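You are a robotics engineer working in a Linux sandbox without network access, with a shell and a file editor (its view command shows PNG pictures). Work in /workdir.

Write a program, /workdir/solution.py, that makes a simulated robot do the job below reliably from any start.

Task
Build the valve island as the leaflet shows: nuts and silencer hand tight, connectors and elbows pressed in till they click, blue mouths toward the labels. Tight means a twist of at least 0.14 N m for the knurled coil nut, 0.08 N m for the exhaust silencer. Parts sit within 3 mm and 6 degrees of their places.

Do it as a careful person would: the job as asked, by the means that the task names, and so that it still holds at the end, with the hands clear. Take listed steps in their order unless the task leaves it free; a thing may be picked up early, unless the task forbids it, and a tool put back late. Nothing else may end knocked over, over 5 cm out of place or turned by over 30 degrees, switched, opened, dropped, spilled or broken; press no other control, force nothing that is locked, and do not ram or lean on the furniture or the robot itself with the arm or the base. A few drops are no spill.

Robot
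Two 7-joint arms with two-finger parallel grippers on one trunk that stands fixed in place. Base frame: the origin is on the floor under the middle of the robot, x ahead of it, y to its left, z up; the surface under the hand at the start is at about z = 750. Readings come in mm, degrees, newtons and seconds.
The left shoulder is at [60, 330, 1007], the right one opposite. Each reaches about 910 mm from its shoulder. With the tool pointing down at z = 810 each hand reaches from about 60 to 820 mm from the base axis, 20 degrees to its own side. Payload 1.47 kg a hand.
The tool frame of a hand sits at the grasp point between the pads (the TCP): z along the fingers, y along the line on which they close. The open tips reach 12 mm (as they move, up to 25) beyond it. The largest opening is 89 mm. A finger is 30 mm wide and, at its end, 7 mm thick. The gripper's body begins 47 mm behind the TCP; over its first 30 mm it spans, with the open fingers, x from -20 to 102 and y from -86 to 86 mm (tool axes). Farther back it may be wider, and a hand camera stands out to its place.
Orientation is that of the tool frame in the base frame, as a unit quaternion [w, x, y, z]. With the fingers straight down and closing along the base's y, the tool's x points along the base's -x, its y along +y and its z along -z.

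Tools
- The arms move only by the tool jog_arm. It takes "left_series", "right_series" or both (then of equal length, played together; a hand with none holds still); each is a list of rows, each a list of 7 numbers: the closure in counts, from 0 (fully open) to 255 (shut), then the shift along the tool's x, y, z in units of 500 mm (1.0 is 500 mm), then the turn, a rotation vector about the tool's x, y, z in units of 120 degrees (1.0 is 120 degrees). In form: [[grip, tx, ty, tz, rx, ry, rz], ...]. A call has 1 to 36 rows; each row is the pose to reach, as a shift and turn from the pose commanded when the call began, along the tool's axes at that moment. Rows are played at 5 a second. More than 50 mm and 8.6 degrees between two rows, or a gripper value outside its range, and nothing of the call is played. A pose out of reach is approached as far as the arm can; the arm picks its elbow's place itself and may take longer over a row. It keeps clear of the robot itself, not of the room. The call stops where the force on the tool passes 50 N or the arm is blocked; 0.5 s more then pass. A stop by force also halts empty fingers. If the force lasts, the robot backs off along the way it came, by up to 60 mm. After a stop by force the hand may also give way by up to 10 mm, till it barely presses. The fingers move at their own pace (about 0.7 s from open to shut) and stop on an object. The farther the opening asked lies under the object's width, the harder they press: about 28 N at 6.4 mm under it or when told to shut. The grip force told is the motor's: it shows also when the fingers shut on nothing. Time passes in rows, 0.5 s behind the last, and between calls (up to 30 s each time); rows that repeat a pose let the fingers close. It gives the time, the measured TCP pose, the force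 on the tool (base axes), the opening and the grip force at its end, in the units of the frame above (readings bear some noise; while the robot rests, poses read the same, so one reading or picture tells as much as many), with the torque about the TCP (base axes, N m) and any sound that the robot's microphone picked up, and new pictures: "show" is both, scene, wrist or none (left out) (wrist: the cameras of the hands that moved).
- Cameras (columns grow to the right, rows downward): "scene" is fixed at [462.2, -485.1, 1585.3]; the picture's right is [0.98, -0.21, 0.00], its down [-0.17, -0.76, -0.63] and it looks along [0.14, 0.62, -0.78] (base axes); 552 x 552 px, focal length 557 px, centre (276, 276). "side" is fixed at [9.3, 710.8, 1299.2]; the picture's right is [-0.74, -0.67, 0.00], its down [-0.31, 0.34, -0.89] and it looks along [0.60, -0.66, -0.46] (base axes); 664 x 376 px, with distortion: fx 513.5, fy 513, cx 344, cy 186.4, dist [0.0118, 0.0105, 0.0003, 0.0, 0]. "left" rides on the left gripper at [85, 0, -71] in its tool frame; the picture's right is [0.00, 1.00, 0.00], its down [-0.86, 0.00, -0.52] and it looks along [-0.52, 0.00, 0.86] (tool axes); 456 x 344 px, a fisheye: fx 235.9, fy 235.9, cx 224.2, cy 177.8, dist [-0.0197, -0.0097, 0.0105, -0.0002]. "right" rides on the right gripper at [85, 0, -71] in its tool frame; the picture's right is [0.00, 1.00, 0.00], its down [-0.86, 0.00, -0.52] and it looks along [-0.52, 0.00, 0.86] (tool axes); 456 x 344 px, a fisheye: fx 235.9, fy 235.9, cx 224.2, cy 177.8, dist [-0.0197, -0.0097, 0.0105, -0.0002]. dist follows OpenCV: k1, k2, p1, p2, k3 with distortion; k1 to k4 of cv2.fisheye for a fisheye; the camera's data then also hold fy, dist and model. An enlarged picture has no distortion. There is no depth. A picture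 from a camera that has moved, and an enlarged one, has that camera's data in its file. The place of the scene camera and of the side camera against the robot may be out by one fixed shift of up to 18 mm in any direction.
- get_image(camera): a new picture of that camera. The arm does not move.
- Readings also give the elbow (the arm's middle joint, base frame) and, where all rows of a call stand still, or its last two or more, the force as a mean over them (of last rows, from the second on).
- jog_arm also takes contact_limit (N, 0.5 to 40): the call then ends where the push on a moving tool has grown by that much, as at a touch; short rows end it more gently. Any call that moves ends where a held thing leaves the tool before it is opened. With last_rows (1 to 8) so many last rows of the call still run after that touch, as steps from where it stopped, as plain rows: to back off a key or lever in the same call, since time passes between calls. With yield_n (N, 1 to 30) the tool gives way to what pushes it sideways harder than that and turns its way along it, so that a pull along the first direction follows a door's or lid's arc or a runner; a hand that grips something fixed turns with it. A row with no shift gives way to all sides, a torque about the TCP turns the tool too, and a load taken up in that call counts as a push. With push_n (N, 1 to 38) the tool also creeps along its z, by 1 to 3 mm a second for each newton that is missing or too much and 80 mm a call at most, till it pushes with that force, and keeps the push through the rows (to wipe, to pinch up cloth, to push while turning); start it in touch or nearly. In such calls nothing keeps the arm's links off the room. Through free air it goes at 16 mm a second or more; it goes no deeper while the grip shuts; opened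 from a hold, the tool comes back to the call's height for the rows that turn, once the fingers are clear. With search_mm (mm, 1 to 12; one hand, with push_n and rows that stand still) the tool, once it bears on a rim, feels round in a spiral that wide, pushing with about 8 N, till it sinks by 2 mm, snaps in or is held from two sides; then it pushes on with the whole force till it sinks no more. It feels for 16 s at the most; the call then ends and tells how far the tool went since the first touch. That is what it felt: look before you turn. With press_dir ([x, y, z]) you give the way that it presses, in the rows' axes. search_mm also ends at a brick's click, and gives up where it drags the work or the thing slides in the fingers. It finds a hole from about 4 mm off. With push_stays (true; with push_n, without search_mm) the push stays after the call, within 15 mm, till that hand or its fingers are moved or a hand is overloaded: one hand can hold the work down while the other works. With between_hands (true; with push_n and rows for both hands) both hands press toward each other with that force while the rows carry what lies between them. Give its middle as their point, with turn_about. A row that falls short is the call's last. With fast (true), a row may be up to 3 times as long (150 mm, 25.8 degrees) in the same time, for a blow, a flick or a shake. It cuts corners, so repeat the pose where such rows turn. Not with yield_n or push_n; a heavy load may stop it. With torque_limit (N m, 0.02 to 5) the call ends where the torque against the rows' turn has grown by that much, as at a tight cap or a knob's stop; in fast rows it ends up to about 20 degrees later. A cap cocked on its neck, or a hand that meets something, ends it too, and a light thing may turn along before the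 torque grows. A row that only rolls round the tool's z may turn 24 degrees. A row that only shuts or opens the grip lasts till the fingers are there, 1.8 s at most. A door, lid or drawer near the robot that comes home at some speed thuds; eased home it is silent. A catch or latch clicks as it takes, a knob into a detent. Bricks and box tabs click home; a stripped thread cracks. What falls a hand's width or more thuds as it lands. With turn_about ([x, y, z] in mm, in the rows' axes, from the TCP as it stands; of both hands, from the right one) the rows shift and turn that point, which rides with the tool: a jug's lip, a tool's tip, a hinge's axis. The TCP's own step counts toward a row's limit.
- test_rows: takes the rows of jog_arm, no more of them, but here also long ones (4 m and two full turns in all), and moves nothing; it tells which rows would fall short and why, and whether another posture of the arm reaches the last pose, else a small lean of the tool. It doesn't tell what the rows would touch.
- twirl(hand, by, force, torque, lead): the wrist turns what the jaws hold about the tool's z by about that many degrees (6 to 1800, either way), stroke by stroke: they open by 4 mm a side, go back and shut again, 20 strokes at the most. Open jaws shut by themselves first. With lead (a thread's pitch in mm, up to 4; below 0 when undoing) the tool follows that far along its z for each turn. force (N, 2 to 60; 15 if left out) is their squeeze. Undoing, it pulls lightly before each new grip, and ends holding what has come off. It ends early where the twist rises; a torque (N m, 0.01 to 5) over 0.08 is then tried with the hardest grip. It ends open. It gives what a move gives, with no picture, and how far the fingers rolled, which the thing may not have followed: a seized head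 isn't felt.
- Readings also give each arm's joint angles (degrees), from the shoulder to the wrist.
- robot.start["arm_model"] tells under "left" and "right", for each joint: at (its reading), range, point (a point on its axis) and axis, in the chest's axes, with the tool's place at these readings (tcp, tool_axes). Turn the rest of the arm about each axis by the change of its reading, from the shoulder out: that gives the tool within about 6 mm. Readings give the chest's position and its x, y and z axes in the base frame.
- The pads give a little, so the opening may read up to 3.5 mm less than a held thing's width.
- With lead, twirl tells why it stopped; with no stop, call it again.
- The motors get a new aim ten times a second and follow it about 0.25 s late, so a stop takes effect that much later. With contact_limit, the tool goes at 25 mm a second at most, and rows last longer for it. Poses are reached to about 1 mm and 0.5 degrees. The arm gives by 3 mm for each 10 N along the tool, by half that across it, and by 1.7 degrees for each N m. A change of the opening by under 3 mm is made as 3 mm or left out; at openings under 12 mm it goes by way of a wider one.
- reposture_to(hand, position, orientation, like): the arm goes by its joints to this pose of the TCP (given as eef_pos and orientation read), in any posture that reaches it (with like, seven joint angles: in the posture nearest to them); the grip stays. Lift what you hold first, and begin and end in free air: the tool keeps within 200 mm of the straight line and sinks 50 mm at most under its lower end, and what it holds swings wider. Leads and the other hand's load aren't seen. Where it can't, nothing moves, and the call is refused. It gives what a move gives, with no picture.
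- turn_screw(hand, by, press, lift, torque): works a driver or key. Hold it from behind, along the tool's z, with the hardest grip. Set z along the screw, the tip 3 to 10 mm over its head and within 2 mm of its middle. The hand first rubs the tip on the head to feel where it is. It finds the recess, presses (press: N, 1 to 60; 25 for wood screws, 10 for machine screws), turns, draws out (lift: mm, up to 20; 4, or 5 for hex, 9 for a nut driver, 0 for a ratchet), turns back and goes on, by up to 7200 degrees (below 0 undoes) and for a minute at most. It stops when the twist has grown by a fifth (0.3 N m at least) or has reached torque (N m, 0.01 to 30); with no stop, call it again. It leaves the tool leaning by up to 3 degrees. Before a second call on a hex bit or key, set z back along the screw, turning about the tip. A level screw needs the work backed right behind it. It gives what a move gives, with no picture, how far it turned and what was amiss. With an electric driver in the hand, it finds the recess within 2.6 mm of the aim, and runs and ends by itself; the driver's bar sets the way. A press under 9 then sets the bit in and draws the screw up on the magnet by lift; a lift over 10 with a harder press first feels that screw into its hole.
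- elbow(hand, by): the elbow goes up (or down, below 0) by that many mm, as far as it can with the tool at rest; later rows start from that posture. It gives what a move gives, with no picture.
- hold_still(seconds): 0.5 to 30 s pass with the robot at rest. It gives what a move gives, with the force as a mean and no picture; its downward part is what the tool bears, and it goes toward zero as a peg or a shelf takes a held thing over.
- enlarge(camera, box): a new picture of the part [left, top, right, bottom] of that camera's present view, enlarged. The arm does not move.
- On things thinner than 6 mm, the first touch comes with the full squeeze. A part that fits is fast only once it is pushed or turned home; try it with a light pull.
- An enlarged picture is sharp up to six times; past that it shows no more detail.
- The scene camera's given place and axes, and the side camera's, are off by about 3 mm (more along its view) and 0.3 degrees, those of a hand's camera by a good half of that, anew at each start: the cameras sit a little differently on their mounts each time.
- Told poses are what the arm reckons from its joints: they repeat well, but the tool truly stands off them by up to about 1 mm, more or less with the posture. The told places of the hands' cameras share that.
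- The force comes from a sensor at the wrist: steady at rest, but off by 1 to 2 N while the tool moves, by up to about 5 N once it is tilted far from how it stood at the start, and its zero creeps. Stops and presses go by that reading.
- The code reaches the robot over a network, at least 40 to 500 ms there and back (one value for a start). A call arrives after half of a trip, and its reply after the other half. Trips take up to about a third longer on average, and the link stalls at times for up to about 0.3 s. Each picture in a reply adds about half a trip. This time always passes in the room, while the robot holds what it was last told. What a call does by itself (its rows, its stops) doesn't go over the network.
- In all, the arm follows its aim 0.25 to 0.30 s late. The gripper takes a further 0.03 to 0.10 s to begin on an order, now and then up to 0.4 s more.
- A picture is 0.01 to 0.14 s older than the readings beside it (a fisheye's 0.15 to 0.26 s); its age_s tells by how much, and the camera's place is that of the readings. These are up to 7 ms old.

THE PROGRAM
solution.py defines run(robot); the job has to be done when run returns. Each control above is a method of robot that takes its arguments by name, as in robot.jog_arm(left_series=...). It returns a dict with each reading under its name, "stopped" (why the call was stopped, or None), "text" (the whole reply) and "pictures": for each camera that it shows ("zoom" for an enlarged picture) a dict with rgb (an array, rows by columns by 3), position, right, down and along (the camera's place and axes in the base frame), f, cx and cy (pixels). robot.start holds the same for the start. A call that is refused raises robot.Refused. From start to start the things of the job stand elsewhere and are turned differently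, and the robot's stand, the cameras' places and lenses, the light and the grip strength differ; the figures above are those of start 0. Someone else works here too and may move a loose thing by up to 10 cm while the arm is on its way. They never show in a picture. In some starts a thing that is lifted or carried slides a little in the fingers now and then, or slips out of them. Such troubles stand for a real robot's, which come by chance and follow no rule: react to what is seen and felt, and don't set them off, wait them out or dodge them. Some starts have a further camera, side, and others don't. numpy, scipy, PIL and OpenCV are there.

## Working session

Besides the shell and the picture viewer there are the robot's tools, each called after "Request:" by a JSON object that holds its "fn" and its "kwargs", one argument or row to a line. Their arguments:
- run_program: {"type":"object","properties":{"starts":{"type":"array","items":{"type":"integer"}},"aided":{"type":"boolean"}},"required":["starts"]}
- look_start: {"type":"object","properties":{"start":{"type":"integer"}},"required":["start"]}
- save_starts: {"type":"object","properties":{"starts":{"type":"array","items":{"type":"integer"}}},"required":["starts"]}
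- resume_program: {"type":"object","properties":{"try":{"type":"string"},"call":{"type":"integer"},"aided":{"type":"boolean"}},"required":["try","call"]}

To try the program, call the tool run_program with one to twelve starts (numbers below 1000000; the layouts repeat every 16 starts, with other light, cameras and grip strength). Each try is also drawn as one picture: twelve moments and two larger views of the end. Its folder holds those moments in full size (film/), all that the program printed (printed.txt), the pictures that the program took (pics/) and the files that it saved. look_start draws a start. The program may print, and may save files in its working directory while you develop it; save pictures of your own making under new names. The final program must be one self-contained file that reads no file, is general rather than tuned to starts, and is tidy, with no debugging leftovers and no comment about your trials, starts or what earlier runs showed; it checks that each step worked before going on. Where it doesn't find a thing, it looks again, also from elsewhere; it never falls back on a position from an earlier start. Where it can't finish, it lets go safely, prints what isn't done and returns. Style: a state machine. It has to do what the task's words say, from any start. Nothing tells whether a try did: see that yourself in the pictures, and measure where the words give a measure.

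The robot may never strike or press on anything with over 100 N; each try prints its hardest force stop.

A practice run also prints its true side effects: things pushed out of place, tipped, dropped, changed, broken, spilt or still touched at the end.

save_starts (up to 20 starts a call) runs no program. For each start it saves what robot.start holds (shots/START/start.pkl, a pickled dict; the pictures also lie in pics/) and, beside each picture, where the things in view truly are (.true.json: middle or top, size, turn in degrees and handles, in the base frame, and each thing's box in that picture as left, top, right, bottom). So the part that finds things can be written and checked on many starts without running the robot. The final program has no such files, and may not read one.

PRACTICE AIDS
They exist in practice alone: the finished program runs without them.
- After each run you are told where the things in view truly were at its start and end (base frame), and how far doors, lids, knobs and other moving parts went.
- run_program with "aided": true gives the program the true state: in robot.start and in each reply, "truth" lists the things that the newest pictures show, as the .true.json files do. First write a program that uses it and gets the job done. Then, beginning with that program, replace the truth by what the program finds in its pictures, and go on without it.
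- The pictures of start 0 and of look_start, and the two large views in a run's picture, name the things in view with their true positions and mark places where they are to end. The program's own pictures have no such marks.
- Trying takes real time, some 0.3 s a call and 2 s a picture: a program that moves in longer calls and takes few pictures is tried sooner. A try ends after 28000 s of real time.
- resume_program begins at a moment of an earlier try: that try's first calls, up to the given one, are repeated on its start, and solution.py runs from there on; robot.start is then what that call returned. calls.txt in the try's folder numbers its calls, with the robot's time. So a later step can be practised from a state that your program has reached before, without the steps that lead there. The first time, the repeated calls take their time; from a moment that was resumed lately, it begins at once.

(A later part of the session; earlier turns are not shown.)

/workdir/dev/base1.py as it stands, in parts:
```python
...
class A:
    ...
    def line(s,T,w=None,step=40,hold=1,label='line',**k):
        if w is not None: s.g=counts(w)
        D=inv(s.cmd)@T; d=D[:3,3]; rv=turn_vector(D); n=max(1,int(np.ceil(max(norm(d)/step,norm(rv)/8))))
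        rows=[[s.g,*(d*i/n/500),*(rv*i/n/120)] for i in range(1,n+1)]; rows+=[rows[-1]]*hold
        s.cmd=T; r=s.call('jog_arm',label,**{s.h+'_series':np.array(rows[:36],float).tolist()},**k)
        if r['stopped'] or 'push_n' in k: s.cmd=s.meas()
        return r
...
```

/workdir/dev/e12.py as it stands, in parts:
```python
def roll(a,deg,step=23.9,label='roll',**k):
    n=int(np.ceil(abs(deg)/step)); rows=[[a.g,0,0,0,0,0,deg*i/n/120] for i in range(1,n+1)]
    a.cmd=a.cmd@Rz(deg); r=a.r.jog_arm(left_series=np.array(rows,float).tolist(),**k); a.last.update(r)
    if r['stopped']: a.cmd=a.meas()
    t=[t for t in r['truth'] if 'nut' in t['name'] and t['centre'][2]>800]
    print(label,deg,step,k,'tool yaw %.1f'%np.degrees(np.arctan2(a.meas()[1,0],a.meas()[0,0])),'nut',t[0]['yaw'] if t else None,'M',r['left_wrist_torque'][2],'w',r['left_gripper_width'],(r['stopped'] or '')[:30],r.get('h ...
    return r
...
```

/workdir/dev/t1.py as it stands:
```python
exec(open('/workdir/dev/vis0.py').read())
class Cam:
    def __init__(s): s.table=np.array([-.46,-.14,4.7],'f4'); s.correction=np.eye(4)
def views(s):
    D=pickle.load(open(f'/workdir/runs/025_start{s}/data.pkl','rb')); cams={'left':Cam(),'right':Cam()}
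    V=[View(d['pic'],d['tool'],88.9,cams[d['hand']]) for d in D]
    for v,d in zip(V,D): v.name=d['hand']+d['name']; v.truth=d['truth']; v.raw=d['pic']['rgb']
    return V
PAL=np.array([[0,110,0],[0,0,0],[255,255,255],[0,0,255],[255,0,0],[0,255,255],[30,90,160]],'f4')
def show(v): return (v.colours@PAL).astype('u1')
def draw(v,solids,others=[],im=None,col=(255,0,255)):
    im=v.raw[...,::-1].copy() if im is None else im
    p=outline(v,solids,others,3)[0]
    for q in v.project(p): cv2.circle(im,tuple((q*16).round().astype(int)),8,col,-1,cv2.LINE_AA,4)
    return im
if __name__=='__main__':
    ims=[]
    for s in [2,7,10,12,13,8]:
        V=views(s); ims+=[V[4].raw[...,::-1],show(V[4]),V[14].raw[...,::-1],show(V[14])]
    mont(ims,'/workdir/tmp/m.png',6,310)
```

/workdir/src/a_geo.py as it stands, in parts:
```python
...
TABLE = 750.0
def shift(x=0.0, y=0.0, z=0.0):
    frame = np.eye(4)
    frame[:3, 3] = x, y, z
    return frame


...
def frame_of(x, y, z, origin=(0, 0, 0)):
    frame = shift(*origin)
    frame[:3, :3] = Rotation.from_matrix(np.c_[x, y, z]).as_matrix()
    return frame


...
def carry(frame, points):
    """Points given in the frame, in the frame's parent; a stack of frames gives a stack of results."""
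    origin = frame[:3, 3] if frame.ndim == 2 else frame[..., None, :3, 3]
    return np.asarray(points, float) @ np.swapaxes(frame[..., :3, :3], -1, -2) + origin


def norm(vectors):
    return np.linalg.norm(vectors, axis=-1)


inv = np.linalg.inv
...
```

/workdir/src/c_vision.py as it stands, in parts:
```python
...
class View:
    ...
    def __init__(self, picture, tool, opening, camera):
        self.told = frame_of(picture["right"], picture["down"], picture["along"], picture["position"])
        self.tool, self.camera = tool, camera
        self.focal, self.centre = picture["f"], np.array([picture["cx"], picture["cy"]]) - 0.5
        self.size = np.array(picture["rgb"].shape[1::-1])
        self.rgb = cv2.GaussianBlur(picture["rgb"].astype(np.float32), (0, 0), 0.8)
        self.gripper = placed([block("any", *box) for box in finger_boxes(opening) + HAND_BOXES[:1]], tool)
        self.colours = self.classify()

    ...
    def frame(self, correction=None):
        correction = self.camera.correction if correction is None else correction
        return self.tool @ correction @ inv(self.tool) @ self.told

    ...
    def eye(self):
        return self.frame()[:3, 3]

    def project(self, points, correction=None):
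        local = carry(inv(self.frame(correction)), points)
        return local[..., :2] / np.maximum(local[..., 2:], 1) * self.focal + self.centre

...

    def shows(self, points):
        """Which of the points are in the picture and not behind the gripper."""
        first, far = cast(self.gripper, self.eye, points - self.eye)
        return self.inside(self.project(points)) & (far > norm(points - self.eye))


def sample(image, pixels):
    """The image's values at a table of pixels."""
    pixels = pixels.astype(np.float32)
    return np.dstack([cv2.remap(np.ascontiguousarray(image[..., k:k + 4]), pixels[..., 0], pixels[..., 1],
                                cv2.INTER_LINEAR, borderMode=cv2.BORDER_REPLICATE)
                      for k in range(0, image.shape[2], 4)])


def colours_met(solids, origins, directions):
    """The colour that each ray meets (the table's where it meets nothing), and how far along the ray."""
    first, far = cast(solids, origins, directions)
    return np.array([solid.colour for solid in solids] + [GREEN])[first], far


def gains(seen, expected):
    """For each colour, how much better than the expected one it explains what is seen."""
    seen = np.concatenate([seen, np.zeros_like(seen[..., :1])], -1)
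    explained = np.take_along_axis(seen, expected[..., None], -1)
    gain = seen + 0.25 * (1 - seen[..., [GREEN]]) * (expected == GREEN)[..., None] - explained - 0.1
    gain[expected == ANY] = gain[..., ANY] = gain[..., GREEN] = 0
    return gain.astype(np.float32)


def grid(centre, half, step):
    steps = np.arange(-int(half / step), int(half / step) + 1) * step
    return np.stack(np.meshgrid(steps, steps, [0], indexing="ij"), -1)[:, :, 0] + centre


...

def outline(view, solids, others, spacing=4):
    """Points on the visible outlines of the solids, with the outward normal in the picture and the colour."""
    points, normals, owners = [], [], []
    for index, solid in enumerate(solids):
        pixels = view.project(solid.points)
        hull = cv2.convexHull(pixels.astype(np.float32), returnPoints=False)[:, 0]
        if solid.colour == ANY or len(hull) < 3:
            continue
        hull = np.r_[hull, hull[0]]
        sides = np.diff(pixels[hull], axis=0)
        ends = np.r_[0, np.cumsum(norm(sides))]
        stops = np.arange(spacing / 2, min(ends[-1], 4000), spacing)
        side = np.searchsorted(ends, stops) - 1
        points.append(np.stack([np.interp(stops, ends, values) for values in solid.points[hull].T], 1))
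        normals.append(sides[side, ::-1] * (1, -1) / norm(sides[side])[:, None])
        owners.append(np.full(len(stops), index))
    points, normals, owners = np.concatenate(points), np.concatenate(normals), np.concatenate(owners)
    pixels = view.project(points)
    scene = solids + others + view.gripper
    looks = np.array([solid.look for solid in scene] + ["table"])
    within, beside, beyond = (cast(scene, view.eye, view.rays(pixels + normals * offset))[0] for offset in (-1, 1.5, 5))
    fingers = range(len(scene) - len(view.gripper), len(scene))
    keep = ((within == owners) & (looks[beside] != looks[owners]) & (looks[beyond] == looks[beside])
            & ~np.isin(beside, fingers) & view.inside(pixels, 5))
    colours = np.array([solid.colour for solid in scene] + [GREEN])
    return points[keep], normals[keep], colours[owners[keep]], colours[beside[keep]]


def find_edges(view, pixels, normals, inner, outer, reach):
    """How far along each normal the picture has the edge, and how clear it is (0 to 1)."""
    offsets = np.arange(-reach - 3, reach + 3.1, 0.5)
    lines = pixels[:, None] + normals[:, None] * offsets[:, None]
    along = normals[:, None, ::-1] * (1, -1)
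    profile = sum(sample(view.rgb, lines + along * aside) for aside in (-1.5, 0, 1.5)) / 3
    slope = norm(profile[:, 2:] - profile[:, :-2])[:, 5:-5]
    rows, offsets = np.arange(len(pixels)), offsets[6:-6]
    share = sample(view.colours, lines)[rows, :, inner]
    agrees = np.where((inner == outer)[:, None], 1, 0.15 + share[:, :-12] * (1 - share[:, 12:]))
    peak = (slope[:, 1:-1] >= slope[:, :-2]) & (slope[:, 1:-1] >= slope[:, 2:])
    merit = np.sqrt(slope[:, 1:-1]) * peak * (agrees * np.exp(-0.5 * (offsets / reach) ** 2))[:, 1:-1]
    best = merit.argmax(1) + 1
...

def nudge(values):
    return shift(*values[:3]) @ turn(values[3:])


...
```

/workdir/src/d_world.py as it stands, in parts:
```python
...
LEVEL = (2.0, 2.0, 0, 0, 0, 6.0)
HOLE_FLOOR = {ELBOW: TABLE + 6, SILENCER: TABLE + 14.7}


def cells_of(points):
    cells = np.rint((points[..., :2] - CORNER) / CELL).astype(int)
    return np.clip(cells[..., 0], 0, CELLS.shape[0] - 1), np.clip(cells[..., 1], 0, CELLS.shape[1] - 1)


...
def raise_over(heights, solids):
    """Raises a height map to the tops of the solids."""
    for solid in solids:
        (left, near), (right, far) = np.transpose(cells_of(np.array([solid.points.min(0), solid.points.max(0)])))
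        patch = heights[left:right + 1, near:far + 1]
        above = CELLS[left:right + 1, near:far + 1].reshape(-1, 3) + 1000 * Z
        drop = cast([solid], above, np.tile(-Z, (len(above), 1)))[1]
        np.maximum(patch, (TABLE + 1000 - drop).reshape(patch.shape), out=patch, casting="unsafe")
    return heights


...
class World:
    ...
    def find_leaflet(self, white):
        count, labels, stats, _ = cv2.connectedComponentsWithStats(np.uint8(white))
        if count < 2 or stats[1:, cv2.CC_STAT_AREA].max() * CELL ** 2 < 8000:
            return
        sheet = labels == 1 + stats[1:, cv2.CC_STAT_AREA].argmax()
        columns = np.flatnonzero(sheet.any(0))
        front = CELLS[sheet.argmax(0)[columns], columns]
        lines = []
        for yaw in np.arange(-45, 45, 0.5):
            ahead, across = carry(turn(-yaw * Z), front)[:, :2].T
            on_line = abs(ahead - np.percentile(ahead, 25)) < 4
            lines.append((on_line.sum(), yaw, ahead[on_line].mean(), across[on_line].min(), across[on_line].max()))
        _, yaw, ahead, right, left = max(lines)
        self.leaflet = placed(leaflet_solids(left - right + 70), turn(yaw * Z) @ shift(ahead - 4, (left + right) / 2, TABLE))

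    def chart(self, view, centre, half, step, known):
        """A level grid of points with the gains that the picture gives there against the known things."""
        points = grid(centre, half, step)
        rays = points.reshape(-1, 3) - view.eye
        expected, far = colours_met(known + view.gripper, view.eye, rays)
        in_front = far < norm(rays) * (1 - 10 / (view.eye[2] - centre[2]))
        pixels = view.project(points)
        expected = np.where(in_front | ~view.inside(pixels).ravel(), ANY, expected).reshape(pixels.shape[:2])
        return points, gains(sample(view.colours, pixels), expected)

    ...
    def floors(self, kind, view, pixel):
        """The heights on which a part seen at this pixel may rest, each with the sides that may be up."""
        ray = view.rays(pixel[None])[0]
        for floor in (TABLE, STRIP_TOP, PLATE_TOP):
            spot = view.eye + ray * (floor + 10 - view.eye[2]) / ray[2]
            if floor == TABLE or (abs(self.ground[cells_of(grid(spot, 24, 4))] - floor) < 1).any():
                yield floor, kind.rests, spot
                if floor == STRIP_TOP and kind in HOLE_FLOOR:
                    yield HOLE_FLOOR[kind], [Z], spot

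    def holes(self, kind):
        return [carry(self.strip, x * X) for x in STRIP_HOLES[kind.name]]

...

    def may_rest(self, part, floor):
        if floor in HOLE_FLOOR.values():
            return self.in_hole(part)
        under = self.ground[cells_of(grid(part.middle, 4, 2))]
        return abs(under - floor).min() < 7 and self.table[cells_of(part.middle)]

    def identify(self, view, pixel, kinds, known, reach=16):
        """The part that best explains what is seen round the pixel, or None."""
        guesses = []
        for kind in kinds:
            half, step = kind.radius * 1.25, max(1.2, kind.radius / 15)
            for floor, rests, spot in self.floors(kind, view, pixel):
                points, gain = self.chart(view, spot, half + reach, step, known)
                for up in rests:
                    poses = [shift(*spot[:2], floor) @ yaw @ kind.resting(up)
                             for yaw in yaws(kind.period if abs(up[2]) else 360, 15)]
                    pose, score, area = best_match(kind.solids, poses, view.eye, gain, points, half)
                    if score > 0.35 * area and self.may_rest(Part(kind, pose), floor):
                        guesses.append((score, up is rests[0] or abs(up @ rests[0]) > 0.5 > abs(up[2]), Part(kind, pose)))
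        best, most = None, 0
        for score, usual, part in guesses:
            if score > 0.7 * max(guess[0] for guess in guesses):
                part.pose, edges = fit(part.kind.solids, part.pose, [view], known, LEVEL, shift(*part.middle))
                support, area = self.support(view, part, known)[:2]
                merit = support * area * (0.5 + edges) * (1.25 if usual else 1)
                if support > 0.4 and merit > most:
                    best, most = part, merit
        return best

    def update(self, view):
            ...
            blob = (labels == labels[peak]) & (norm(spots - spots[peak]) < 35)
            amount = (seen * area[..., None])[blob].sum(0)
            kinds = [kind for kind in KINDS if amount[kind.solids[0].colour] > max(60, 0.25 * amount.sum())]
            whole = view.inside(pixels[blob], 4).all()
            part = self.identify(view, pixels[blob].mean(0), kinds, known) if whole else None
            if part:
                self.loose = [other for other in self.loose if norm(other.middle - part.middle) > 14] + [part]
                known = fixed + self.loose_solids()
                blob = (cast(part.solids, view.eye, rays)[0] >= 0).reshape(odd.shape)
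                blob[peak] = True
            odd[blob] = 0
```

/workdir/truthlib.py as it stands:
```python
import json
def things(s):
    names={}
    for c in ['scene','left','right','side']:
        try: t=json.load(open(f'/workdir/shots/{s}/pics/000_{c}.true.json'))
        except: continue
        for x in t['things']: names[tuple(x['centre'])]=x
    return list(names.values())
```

View /workdir/tmp/m.png

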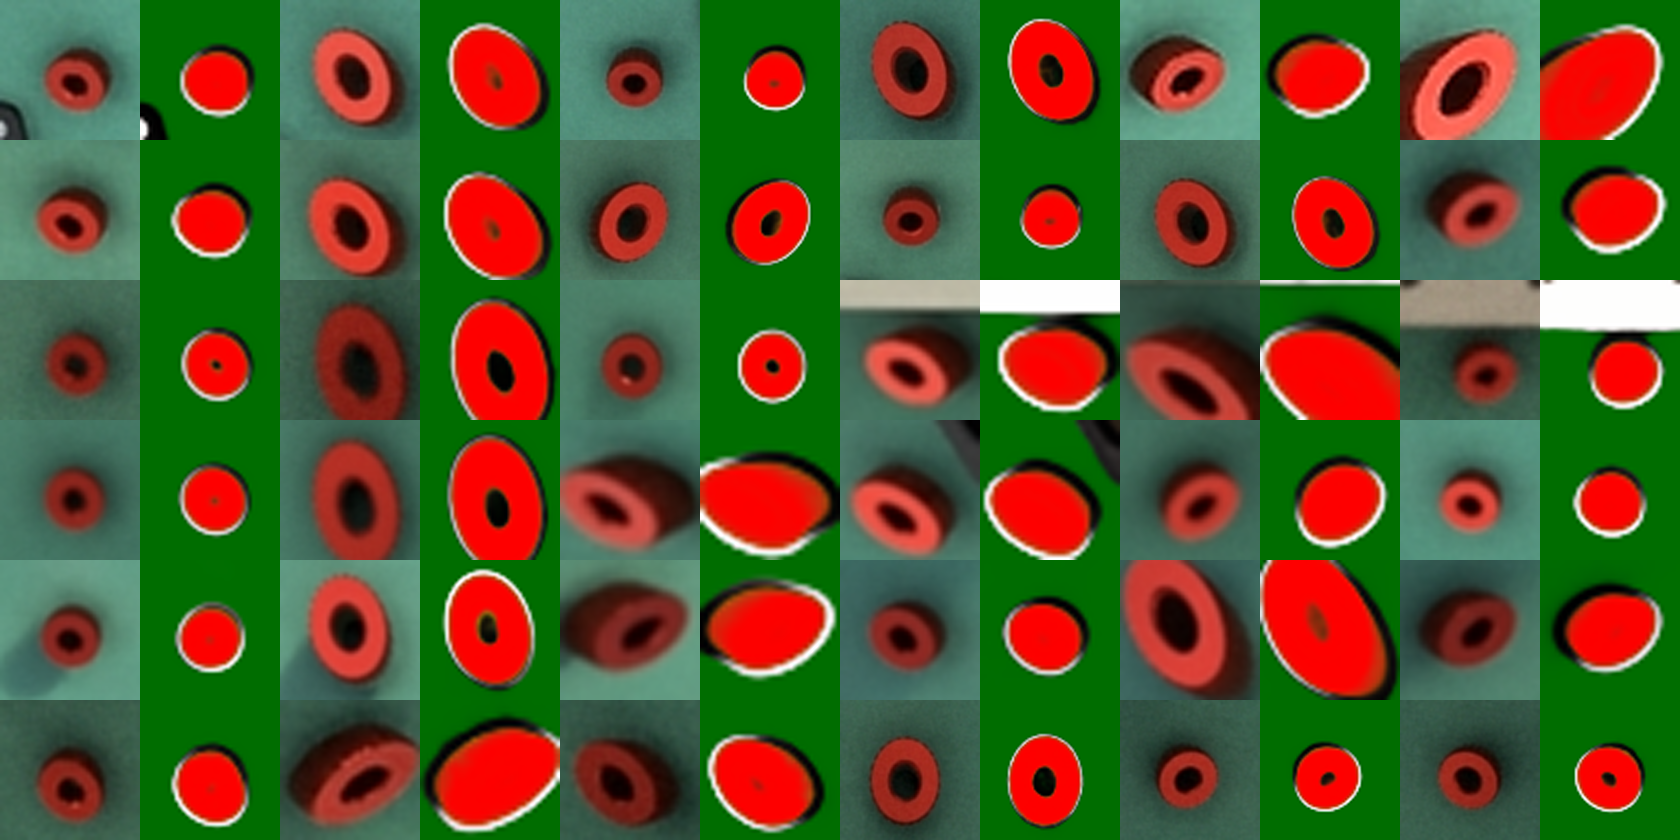

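```bash
cd /workdir; cat > src/b_shapes.py <<'E'


# ------------------------------------------------------------------------------------------ shapes

GREEN, BLACK, WHITE, RED, BLUE, YELLOW, BROWN, ANY = range(8)


@dataclass(eq=False)
class Solid:
    """A convex piece of a thing. A mark has no body: it is a line drawn on a piece of the same colour."""
    colour: int
    points: np.ndarray
    planes: np.ndarray
    mark: bool = False

    def __post_init__(self):
        self.middle = (self.points.min(0) + self.points.max(0)) / 2
        self.radius = 0 if self.mark else norm(self.points - self.middle).max()


def solid_round(colour, points, mark=False):
    planes = np.zeros((0, 4)) if mark else np.unique(ConvexHull(points).equations.round(5), axis=0)
    return Solid(colour, np.unique(points, axis=0), planes, mark)


def block(colour, x, y, z, bevel=0.0, mark=False):
    corners = np.array(list(product(x, y, z)), float)
    inward = np.sign(corners.mean(0) - corners) * bevel
    return solid_round(colour, np.concatenate([corners + inward * (1 - axis) for axis in (X, Y, Z)]), mark)


def rod(colour, profile, at=(0, 0, 0), axis=2, sides=20, mark=False):
    """A round or many-sided piece from (radius, height) pairs."""
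    angle = np.arange(sides) * 2 * np.pi / sides
    rings = [np.c_[radius * np.cos(angle), radius * np.sin(angle), np.full(sides, height)] for radius, height in profile]
    return solid_round(colour, np.roll(np.concatenate(rings), axis + 1, 1) + at, mark)


def circle(colour, radius, at):
    return rod(colour, [(radius, 0)], at, mark=True)


def placed(solids, pose):
    back = inv(pose)
    return [Solid(solid.colour, carry(pose, solid.points), solid.planes @ back, solid.mark) for solid in solids]


def cast(solids, origins, directions):
    """The colour that each ray meets first (the table's where it meets nothing), and how far along the ray."""
    origins = np.broadcast_to(origins, directions.shape)
    directions = directions / norm(directions)[:, None]
    colour, far = np.full(len(directions), GREEN), np.full(len(directions), np.inf)
    square, ahead = (origins ** 2).sum(1), (origins * directions).sum(1)
    for solid in solids:
        if solid.mark:
            continue
        middle, normals = solid.middle, solid.planes[:, :3].T
        miss = square - origins @ (2 * middle) + middle @ middle - (directions @ middle - ahead) ** 2
        rays = np.flatnonzero(miss < solid.radius ** 2)
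        if len(rays):
            rate = (directions[rays] @ normals).astype(np.float32) + 1e-12
            cross = -(origins[rays] @ normals + solid.planes[:, 3]).astype(np.float32) / rate
            enter, leave = np.where(rate < 0, cross, 0).max(1), np.where(rate > 0, cross, np.inf).min(1)
            hit = (enter < leave) & (enter < far[rays])
            colour[rays[hit]], far[rays[hit]] = solid.colour, enter[hit]
    return colour, far


# The manifold's origin is at the foot of its first stem; x runs toward the exhaust, y away from the labels.
PLATE_TOP = TABLE + 32
STATIONS = (0, 45, 90, 135)
EXHAUST = (181, -6)
MANIFOLD = [block(WHITE, (-30, 206), (-52, 48), (-26, 0), 0.5), circle(WHITE, 5.8, (*EXHAUST, 0)),
            block(WHITE, (-29.9, 205.9), (-51.9, 47.9), (0, 0), mark=True)]
MANIFOLD += [solid for x in STATIONS for solid in (rod(WHITE, [(4.3, 0), (4.3, 30)], (x, 0, 0)),
                                                   rod(YELLOW, [(4, 30), (4, 37.2), (3.2, 38)], (x, 0, 0)),
                                                   rod(YELLOW, [(7.5, 0), (7.5, 2.7), (7.2, 3)], (x, -32, 0)),
                                                   rod(ANY, [(4.2, 2.9), (4.2, 3.1)], (x, -32, 0)))]
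FIXTURE = [block(BLACK, (-47, 223), (-69, 65), (-32, -26), 1)]
FIXTURE += [block(BROWN, x, y, (-26, -14)) for x, y in product([(-20, 0), (176, 196)], [(-60, -53), (49, 56)])]
FIXTURE += [block(BROWN, x, y, (-26, -14)) for x, y in product([(-38, -31), (207, 214)], [(-42, -22), (18, 38)])]

# The holder strip's origin is at the mouth of its first small hole.
STRIP_TOP = TABLE + 22
SMALL_HOLES, LARGE_HOLE = (0, 42, 84, 126), 167.5
STRIP = [block(WHITE, (-21, 189), (-17, 17), (-22, 0), 1), block(ANY, (-37, 205), (-11, 11), (-22, -17)),
         block(WHITE, (-20.8, 188.8), (-16.8, 16.8), (0, 0), mark=True), circle(WHITE, 5.2, (LARGE_HOLE, 0, 0))]
STRIP += [circle(WHITE, 4.3, (x, 0, 0)) for x in SMALL_HOLES]


def leaflet_solid(width):
    """The leaflet is a tent; its origin is at the middle of its front foot line."""
    section = ((0, 0), (150, 255), (230, 0))
    return solid_round(ANY, np.array([(x, y, z) for x, z in section for y in (-width / 2, width / 2)]))


@dataclass(eq=False)
class Kind:
    """A kind of loose part, in its own frame: z points up and y away from the labels where it is fitted."""
    name: str
    solids: list
    rests: list           # the sides that may be up when it lies loose, the usual one first
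    period: float         # it looks the same after this turn about z; 0 for a round part
    pinches: list         # across x, y and z: the middle between the pads and the width there
    hold: tuple           # for fitting it: the finger tips' y and z, and on which side of y the camera is
    seats: list           # where it belongs on the manifold
    entry: float          # how far over its seat it meets the manifold
    holes: tuple = ()     # the holes of the strip that keep it upright
    depth: float = 0.0    # how deep it stands in them
    sink: float = 0.0     # how far its foot is under the surface when a slanted grip lets go of it
    turns: float = 0.0    # the turns of its thread
    twist: float = 0.0    # the twist (N m) that it has to bear
    clicks: bool = False

    def __post_init__(self):
        self.points = np.concatenate([solid.points for solid in self.solids if not solid.mark])
        self.middle = (self.points.min(0) + self.points.max(0)) / 2
        self.radius = norm(self.points - self.middle).max()
        self.colours = sorted({solid.colour for solid in self.solids})

    def resting(self, up):
        """The pose with this side up, its middle over the origin and its lowest point at height zero."""
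        side = X if abs(up[0]) < 0.5 else Z
        pose = inv(frame_of(side, np.cross(up, side), up)) @ shift(*-self.middle)
        return shift(z=-carry(pose, self.points)[:, 2].min()) @ pose


COIL = Kind(
    "coil",
    [block(BLACK, (-11, 11), (-15, 15), (0, 30), 0.8), block(BLACK, (-11, 11), (14, 45), (0, 12), 0.8),
     block(YELLOW, (-4.5, 4.5), (24.5, 37.5), (12, 21), 0.4), block(WHITE, (-8.5, 8.5), (-15.05, -14.9), (9, 21)),
     circle(BLACK, 5.5, (0, 0, 30)), circle(BLACK, 5.5, (0, 0, 0)),
     block(BLACK, (-10.8, 10.8), (-14.8, 14.8), (30, 30), mark=True)],
    rests=[Z, X, -X, Y, -Z], period=360, pinches=[((0, 3, 14), 22), ((0, 15, 8), 60), ((0, 0, 15), 30)],
    hold=(0, 10, 1), seats=[(x, 0, 0) for x in STATIONS], entry=38)
NUT = Kind(
    "nut",
    [rod(RED, [(10, 0), (10.5, 0.5), (10.5, 12.5), (10, 13)]),
     *(circle(RED, radius, (0, 0, z)) for radius, z in product((5.2, 10.3), (0, 13)))],
    rests=[Z, X], period=0, pinches=[((0, 0, 6.5), 21), ((0, 0, 6.5), 21), ((0, 0, 6.5), 13)],
    hold=(0, 2, 1), seats=[(x, 0, 30) for x in STATIONS], entry=8, sink=-7, turns=6, twist=0.14)
SILENCER = Kind(
    "silencer",
    [rod(BROWN, [(8, 12.8), (8, 37), (6.5, 39)]), rod(YELLOW, [(8.1, 7.3), (8.1, 12.8)]),
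     rod(YELLOW, [(4, 0), (4.8, 0.8), (4.8, 7.3)])],
    rests=[X, -Z], period=0, pinches=[((0, 0, 24), 16), ((0, 0, 24), 16), ((0, 0, 19.5), 39)],
    hold=(0, 18, 1), seats=[(*EXHAUST, -7.3)], entry=7.3, holes=(LARGE_HOLE,), depth=7.3, sink=7.3, turns=3, twist=0.08)
CONNECTOR = Kind(
    "connector",
    [block(WHITE, (-11, 11), (-13.5, 13.5), (0, 22.5), 1.2), rod(BLACK, [(6.4, 22.5), (6.4, 27)], sides=6),
     *(block(YELLOW, (-3.5, 3.5), (y - 1.3, y + 1.3), (22.4, 22.6)) for y in (-10, 10)),
     block(WHITE, (-5, 5), (-7, 7), (0, 0), mark=True),
     block(WHITE, (-10.8, 10.8), (-13.3, 13.3), (22.5, 22.5), mark=True),
     *(block(WHITE, (x, x), (-13.3, 13.3), (0.2, 22.3), mark=True) for x in (-11, 11))],
    rests=[X, Z, Y, -Z], period=180, pinches=[((0, 0, 12), 22), ((0, 0, 12), 27), ((0, 0, 13.5), 27)],
    hold=(3, 6, 1), seats=[(x, 31, 12) for x in STATIONS], entry=9, clicks=True)
ELBOW = Kind(
    "elbow",
    [rod(BLACK, [(6.75, 16), (6.75, 37.5), (4.5, 40)]), rod(BLACK, [(3.1, 0), (3.9, 0.8), (3.9, 16)]),
     rod(BLACK, [(6.5, -18), (6.5, 0)], (0, 0, 32), axis=1),
     rod(BLUE, [(6.2, -22), (7, -21), (7, -19), (6.2, -18)], (0, 0, 32), axis=1)],
    rests=[X, -X, Y], period=360, pinches=[((0, -4, 30), 14), ((0, -7.6, 32), 28.7), ((0, 0, 20), 40)],
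    hold=(-3, 22, -1), seats=[(x, -32, -13) for x in STATIONS], entry=16, holes=SMALL_HOLES, depth=16, sink=7,
    clicks=True)
KINDS = (COIL, NUT, SILENCER, CONNECTOR, ELBOW)


@dataclass(eq=False)
class Part:
    kind: Kind
    pose: np.ndarray

    @property
    def middle(self):
        return carry(self.pose, self.kind.middle)

    @property
    def solids(self):
        return placed(self.kind.solids, self.pose)

    @property
    def up(self):
        """The side that is nearest to being up."""
        axis = abs(self.pose[2, :3]).argmax()
        return np.eye(3)[axis] * np.sign(self.pose[2, axis])


def finger_tip(opening):
    """How far the finger tips stand out beyond the tool point."""
    return np.sqrt(55 ** 2 - (opening / 2 - 9) ** 2) - 30.04


def finger_boxes(opening):
    """Plate, rounded tip, rib, knuckle and link of both fingers, as x, y and z ranges in the tool's frame."""
    pad, tip = opening / 2, finger_tip(opening)
    boxes = [((-16, 16), (pad, pad + 7), (tip - 39, tip - 2.8)),
             ((-13.2, 13.2), (pad, pad + 7), (tip - 2.8, tip)),
             ((-8, 8), (pad + 7, pad + 13.5), (tip - 39, tip - 8.5)),
             ((-15, 15), (pad - 1, pad + 19), (tip - 58, tip - 39)),
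             ((-15, 15), (pad, 53 + 0.74 * pad), (-62, tip - 48))]
    return boxes + [(x, (-y[1], -y[0]), z) for x, y, z in boxes]


# The gripper's body, its flange, the camera with its strut, and the box on the other side.
HAND_BOXES = [((-21, 27), (-52, 52), (-160, -45)), ((-40, 40), (-58, 58), (-190, -150)),
              ((70, 106), (-13, 13), (-94, -64)), ((27, 80), (-10, 10), (-125, -85)),
              ((-53, -21), (-20, 20), (-115, -79))]
E
python3 - <<'E'
p='/workdir/src/c_vision.py'; s=open(p).read()
s=s.replace('block("any", *box)','block(ANY, *box)')
a=s.index('def colours_met'); b=s.index('def gains'); s=s[:a]+s[b:]
s=s.replace('colours_met(','cast(')
a=s.index('    def shows'); b=s.index('def sample'); s=s[:a].rstrip()+'\n\n\n'+s[b:]
a=s.index('def outline'); b=s.index('def nudge')
s=s[:a]+'''def outline(view, solids, others, spacing=4):
    """Points on the solids' visible outlines, their outward normals in the picture, and the colours on both sides."""
    pieces = []
    for solid in solids:
        pixels = view.project(solid.points)
        hull = cv2.convexHull(pixels.astype(np.float32), returnPoints=False)[:, 0]
        hull = np.r_[hull, hull[0]]
        sides = np.diff(pixels[hull], axis=0)
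        ends = np.r_[0, np.cumsum(norm(sides))]
        stops = np.arange(spacing / 2, min(ends[-1], 8000), spacing)
        sides = sides[np.searchsorted(ends, stops) - 1]
        pieces.append((np.stack([np.interp(stops, ends, values) for values in solid.points[hull].T], 1),
                       sides[:, ::-1] * (1, -1) / norm(sides)[:, None],
                       np.full(len(stops), solid.colour), np.full(len(stops), solid.mark)))
    points, normals, inner, mark = map(np.concatenate, zip(*pieces))
    pixels, scene = view.project(points), solids + others + view.gripper
    within, (outer, far), beyond = (cast(scene, view.eye, view.rays(pixels + normals * step)) for step in (-2, 1.5, 5))
    keep = ((far > norm(points - view.eye) - 2) & (within[0] == inner) & ((outer == inner) == mark) & (beyond[0] == outer)
            & (inner != ANY) & (outer != ANY) & view.inside(pixels, 5))
    return points[keep], normals[keep], inner[keep], outer[keep]


def find_edges(view, pixels, normals, inner, outer, reach):
    """How far along each normal the picture has the edge, and how clear it is (0 to 1)."""
    offsets = np.arange(-reach - 3, reach + 3.1, 0.5)
    lines = pixels[:, None] + normals[:, None] * offsets[:, None]
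    along = normals[:, None, ::-1] * (1, -1)
    profile = sum(sample(view.rgb, lines + along * aside) for aside in (-1.5, 0, 1.5)) / 3
    slope = norm(profile[:, 2:] - profile[:, :-2])[:, 5:-5]
    rows, offsets = np.arange(len(pixels)), offsets[6:-6]
    colours = sample(view.colours, lines)
    inside, outside = colours[rows, :, inner], colours[rows, :, outer]
    change = np.maximum(inside[:, :-12] - inside[:, 12:], outside[:, 12:] - outside[:, :-12])
    agrees = np.where((inner == outer)[:, None], np.maximum(inside[:, :-12], inside[:, 12:]), change).clip(0.15, 1)
    peak = np.pad((slope[:, 1:-1] >= slope[:, :-2]) & (slope[:, 1:-1] >= slope[:, 2:]), ((0, 0), (1, 1)))
    clarity = peak * agrees * slope ** 2 / (slope ** 2 + 16)
    best = (clarity * slope ** 0.25 * np.exp(-0.5 * (offsets / reach) ** 2))[:, 1:-1].argmax(1) + 1
    before, at, after = slope[rows, best - 1], slope[rows, best], slope[rows, best + 1]
    fine = np.clip(0.5 * (before - after) / np.minimum(before - 2 * at + after, -1e-6), -1, 1)
    return offsets[best] + 0.5 * fine, clarity[rows, best]


'''+s[b:]
open(p,'w').write(s)
p='/workdir/src/d_world.py'; s=open(p).read()
s=s.replace('colours_met(','cast(').replace('HOLE_FLOOR = {ELBOW: TABLE + 6, SILENCER: TABLE + 14.7}\n','')
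s=s.replace('''floor == STRIP_TOP and kind in HOLE_FLOOR:
                    yield HOLE_FLOOR[kind], [Z], spot''','''floor == STRIP_TOP and kind.holes:
                    yield floor - kind.depth, [Z], spot''')
a=s.index('    def holes'); b=s.index('    def identify')
s=s[:a]+'''    def may_rest(self, part, floor):
        if part.kind.holes and part.up[2] > 0:
            return any(norm((carry(self.strip, x * X) - part.pose[:3, 3])[:2]) < 5 for x in part.kind.holes)
        under = self.ground[cells_of(grid(part.middle, 4, 2))]
        return abs(under - floor).min() < 7 and self.table[cells_of(part.middle)]

'''+s[b:]
s=s.replace('placed(leaflet_solids(left - right + 70),','placed([leaflet_solid(left - right + 70)],')
s=s.replace("blob = (cast(part.solids, view.eye, rays)[0] >= 0)","blob = (cast(part.solids, view.eye, rays)[0] != GREEN)")
s=s.replace('''    for solid in solids:
        (left, near)''','''    for solid in solids:
        (left, near)''')
open(p,'w').write(s)
E
python3 dev/t2.py 0 2 4 5 7 8 9 10 11 12 13 14
```

```text
0 2.4 8.0 [614.51 212.28] -89.9 [ 728.63 -111.48] 87.9 17 ['connector [808.0, -161.0, 761.0] off 7 up [1. 0. 0.]']
2 2.1 7.6 [512.25 111.48] -90.1 [ 629.2  -210.86] 89.8 17 []
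4 2.2 9.3 [512.65 160.15] -90.0 [ 630.18 -161.31] 89.9 17 []
5 2.4 7.8 [512.76 110.7 ] -90.0 [ 630.41 -212.41] 89.9 17 []
7 2.3 7.2 [561.44  63.21] -90.1 [ 679.21 -259.27] 89.8 17 []
8 2.4 10.0 [513.64  14.06] -90.0 [ 633.41 -310.67] 90.2 17 ['nut [367.0, 58.0, 756.0] off 8 up [0. 0. 1.]']
9 2.5 6.1 [563.28  12.17] -90.0 [ 681.48 -308.8 ] 90.0 17 []
10 2.4 8.2 [564.31  62.89] -90.8 [ 678.73 -259.11] 88.5 17 []
11 2.4 8.3 [614.02  10.13] -90.0 [ 731.6  -312.26] 90.0 18 ['connector [476.0, -95.0, 761.0] off 8 up [1. 0. 0.]', 'extra elbow [731.  63. 764.] up [0. 1. 0.]']
12 2.2 7.6 [614.92 211.43] -90.3 [ 731.78 -111.27] 89.7 17 ['elbow [724.0, 10.0, 776.0] off 3 up [0. 0. 1.]']
13 2.4 9.7 [515.59 112.36] -90.2 [ 632.34 -208.18] 89.9 16 ['nut [542.0, 206.0, 756.0] off 201 up [0. 0. 1.]']
14 2.3 7.0 [511.66  62.2 ] -89.9 [ 631.14 -259.51] 90.4 17 []
```

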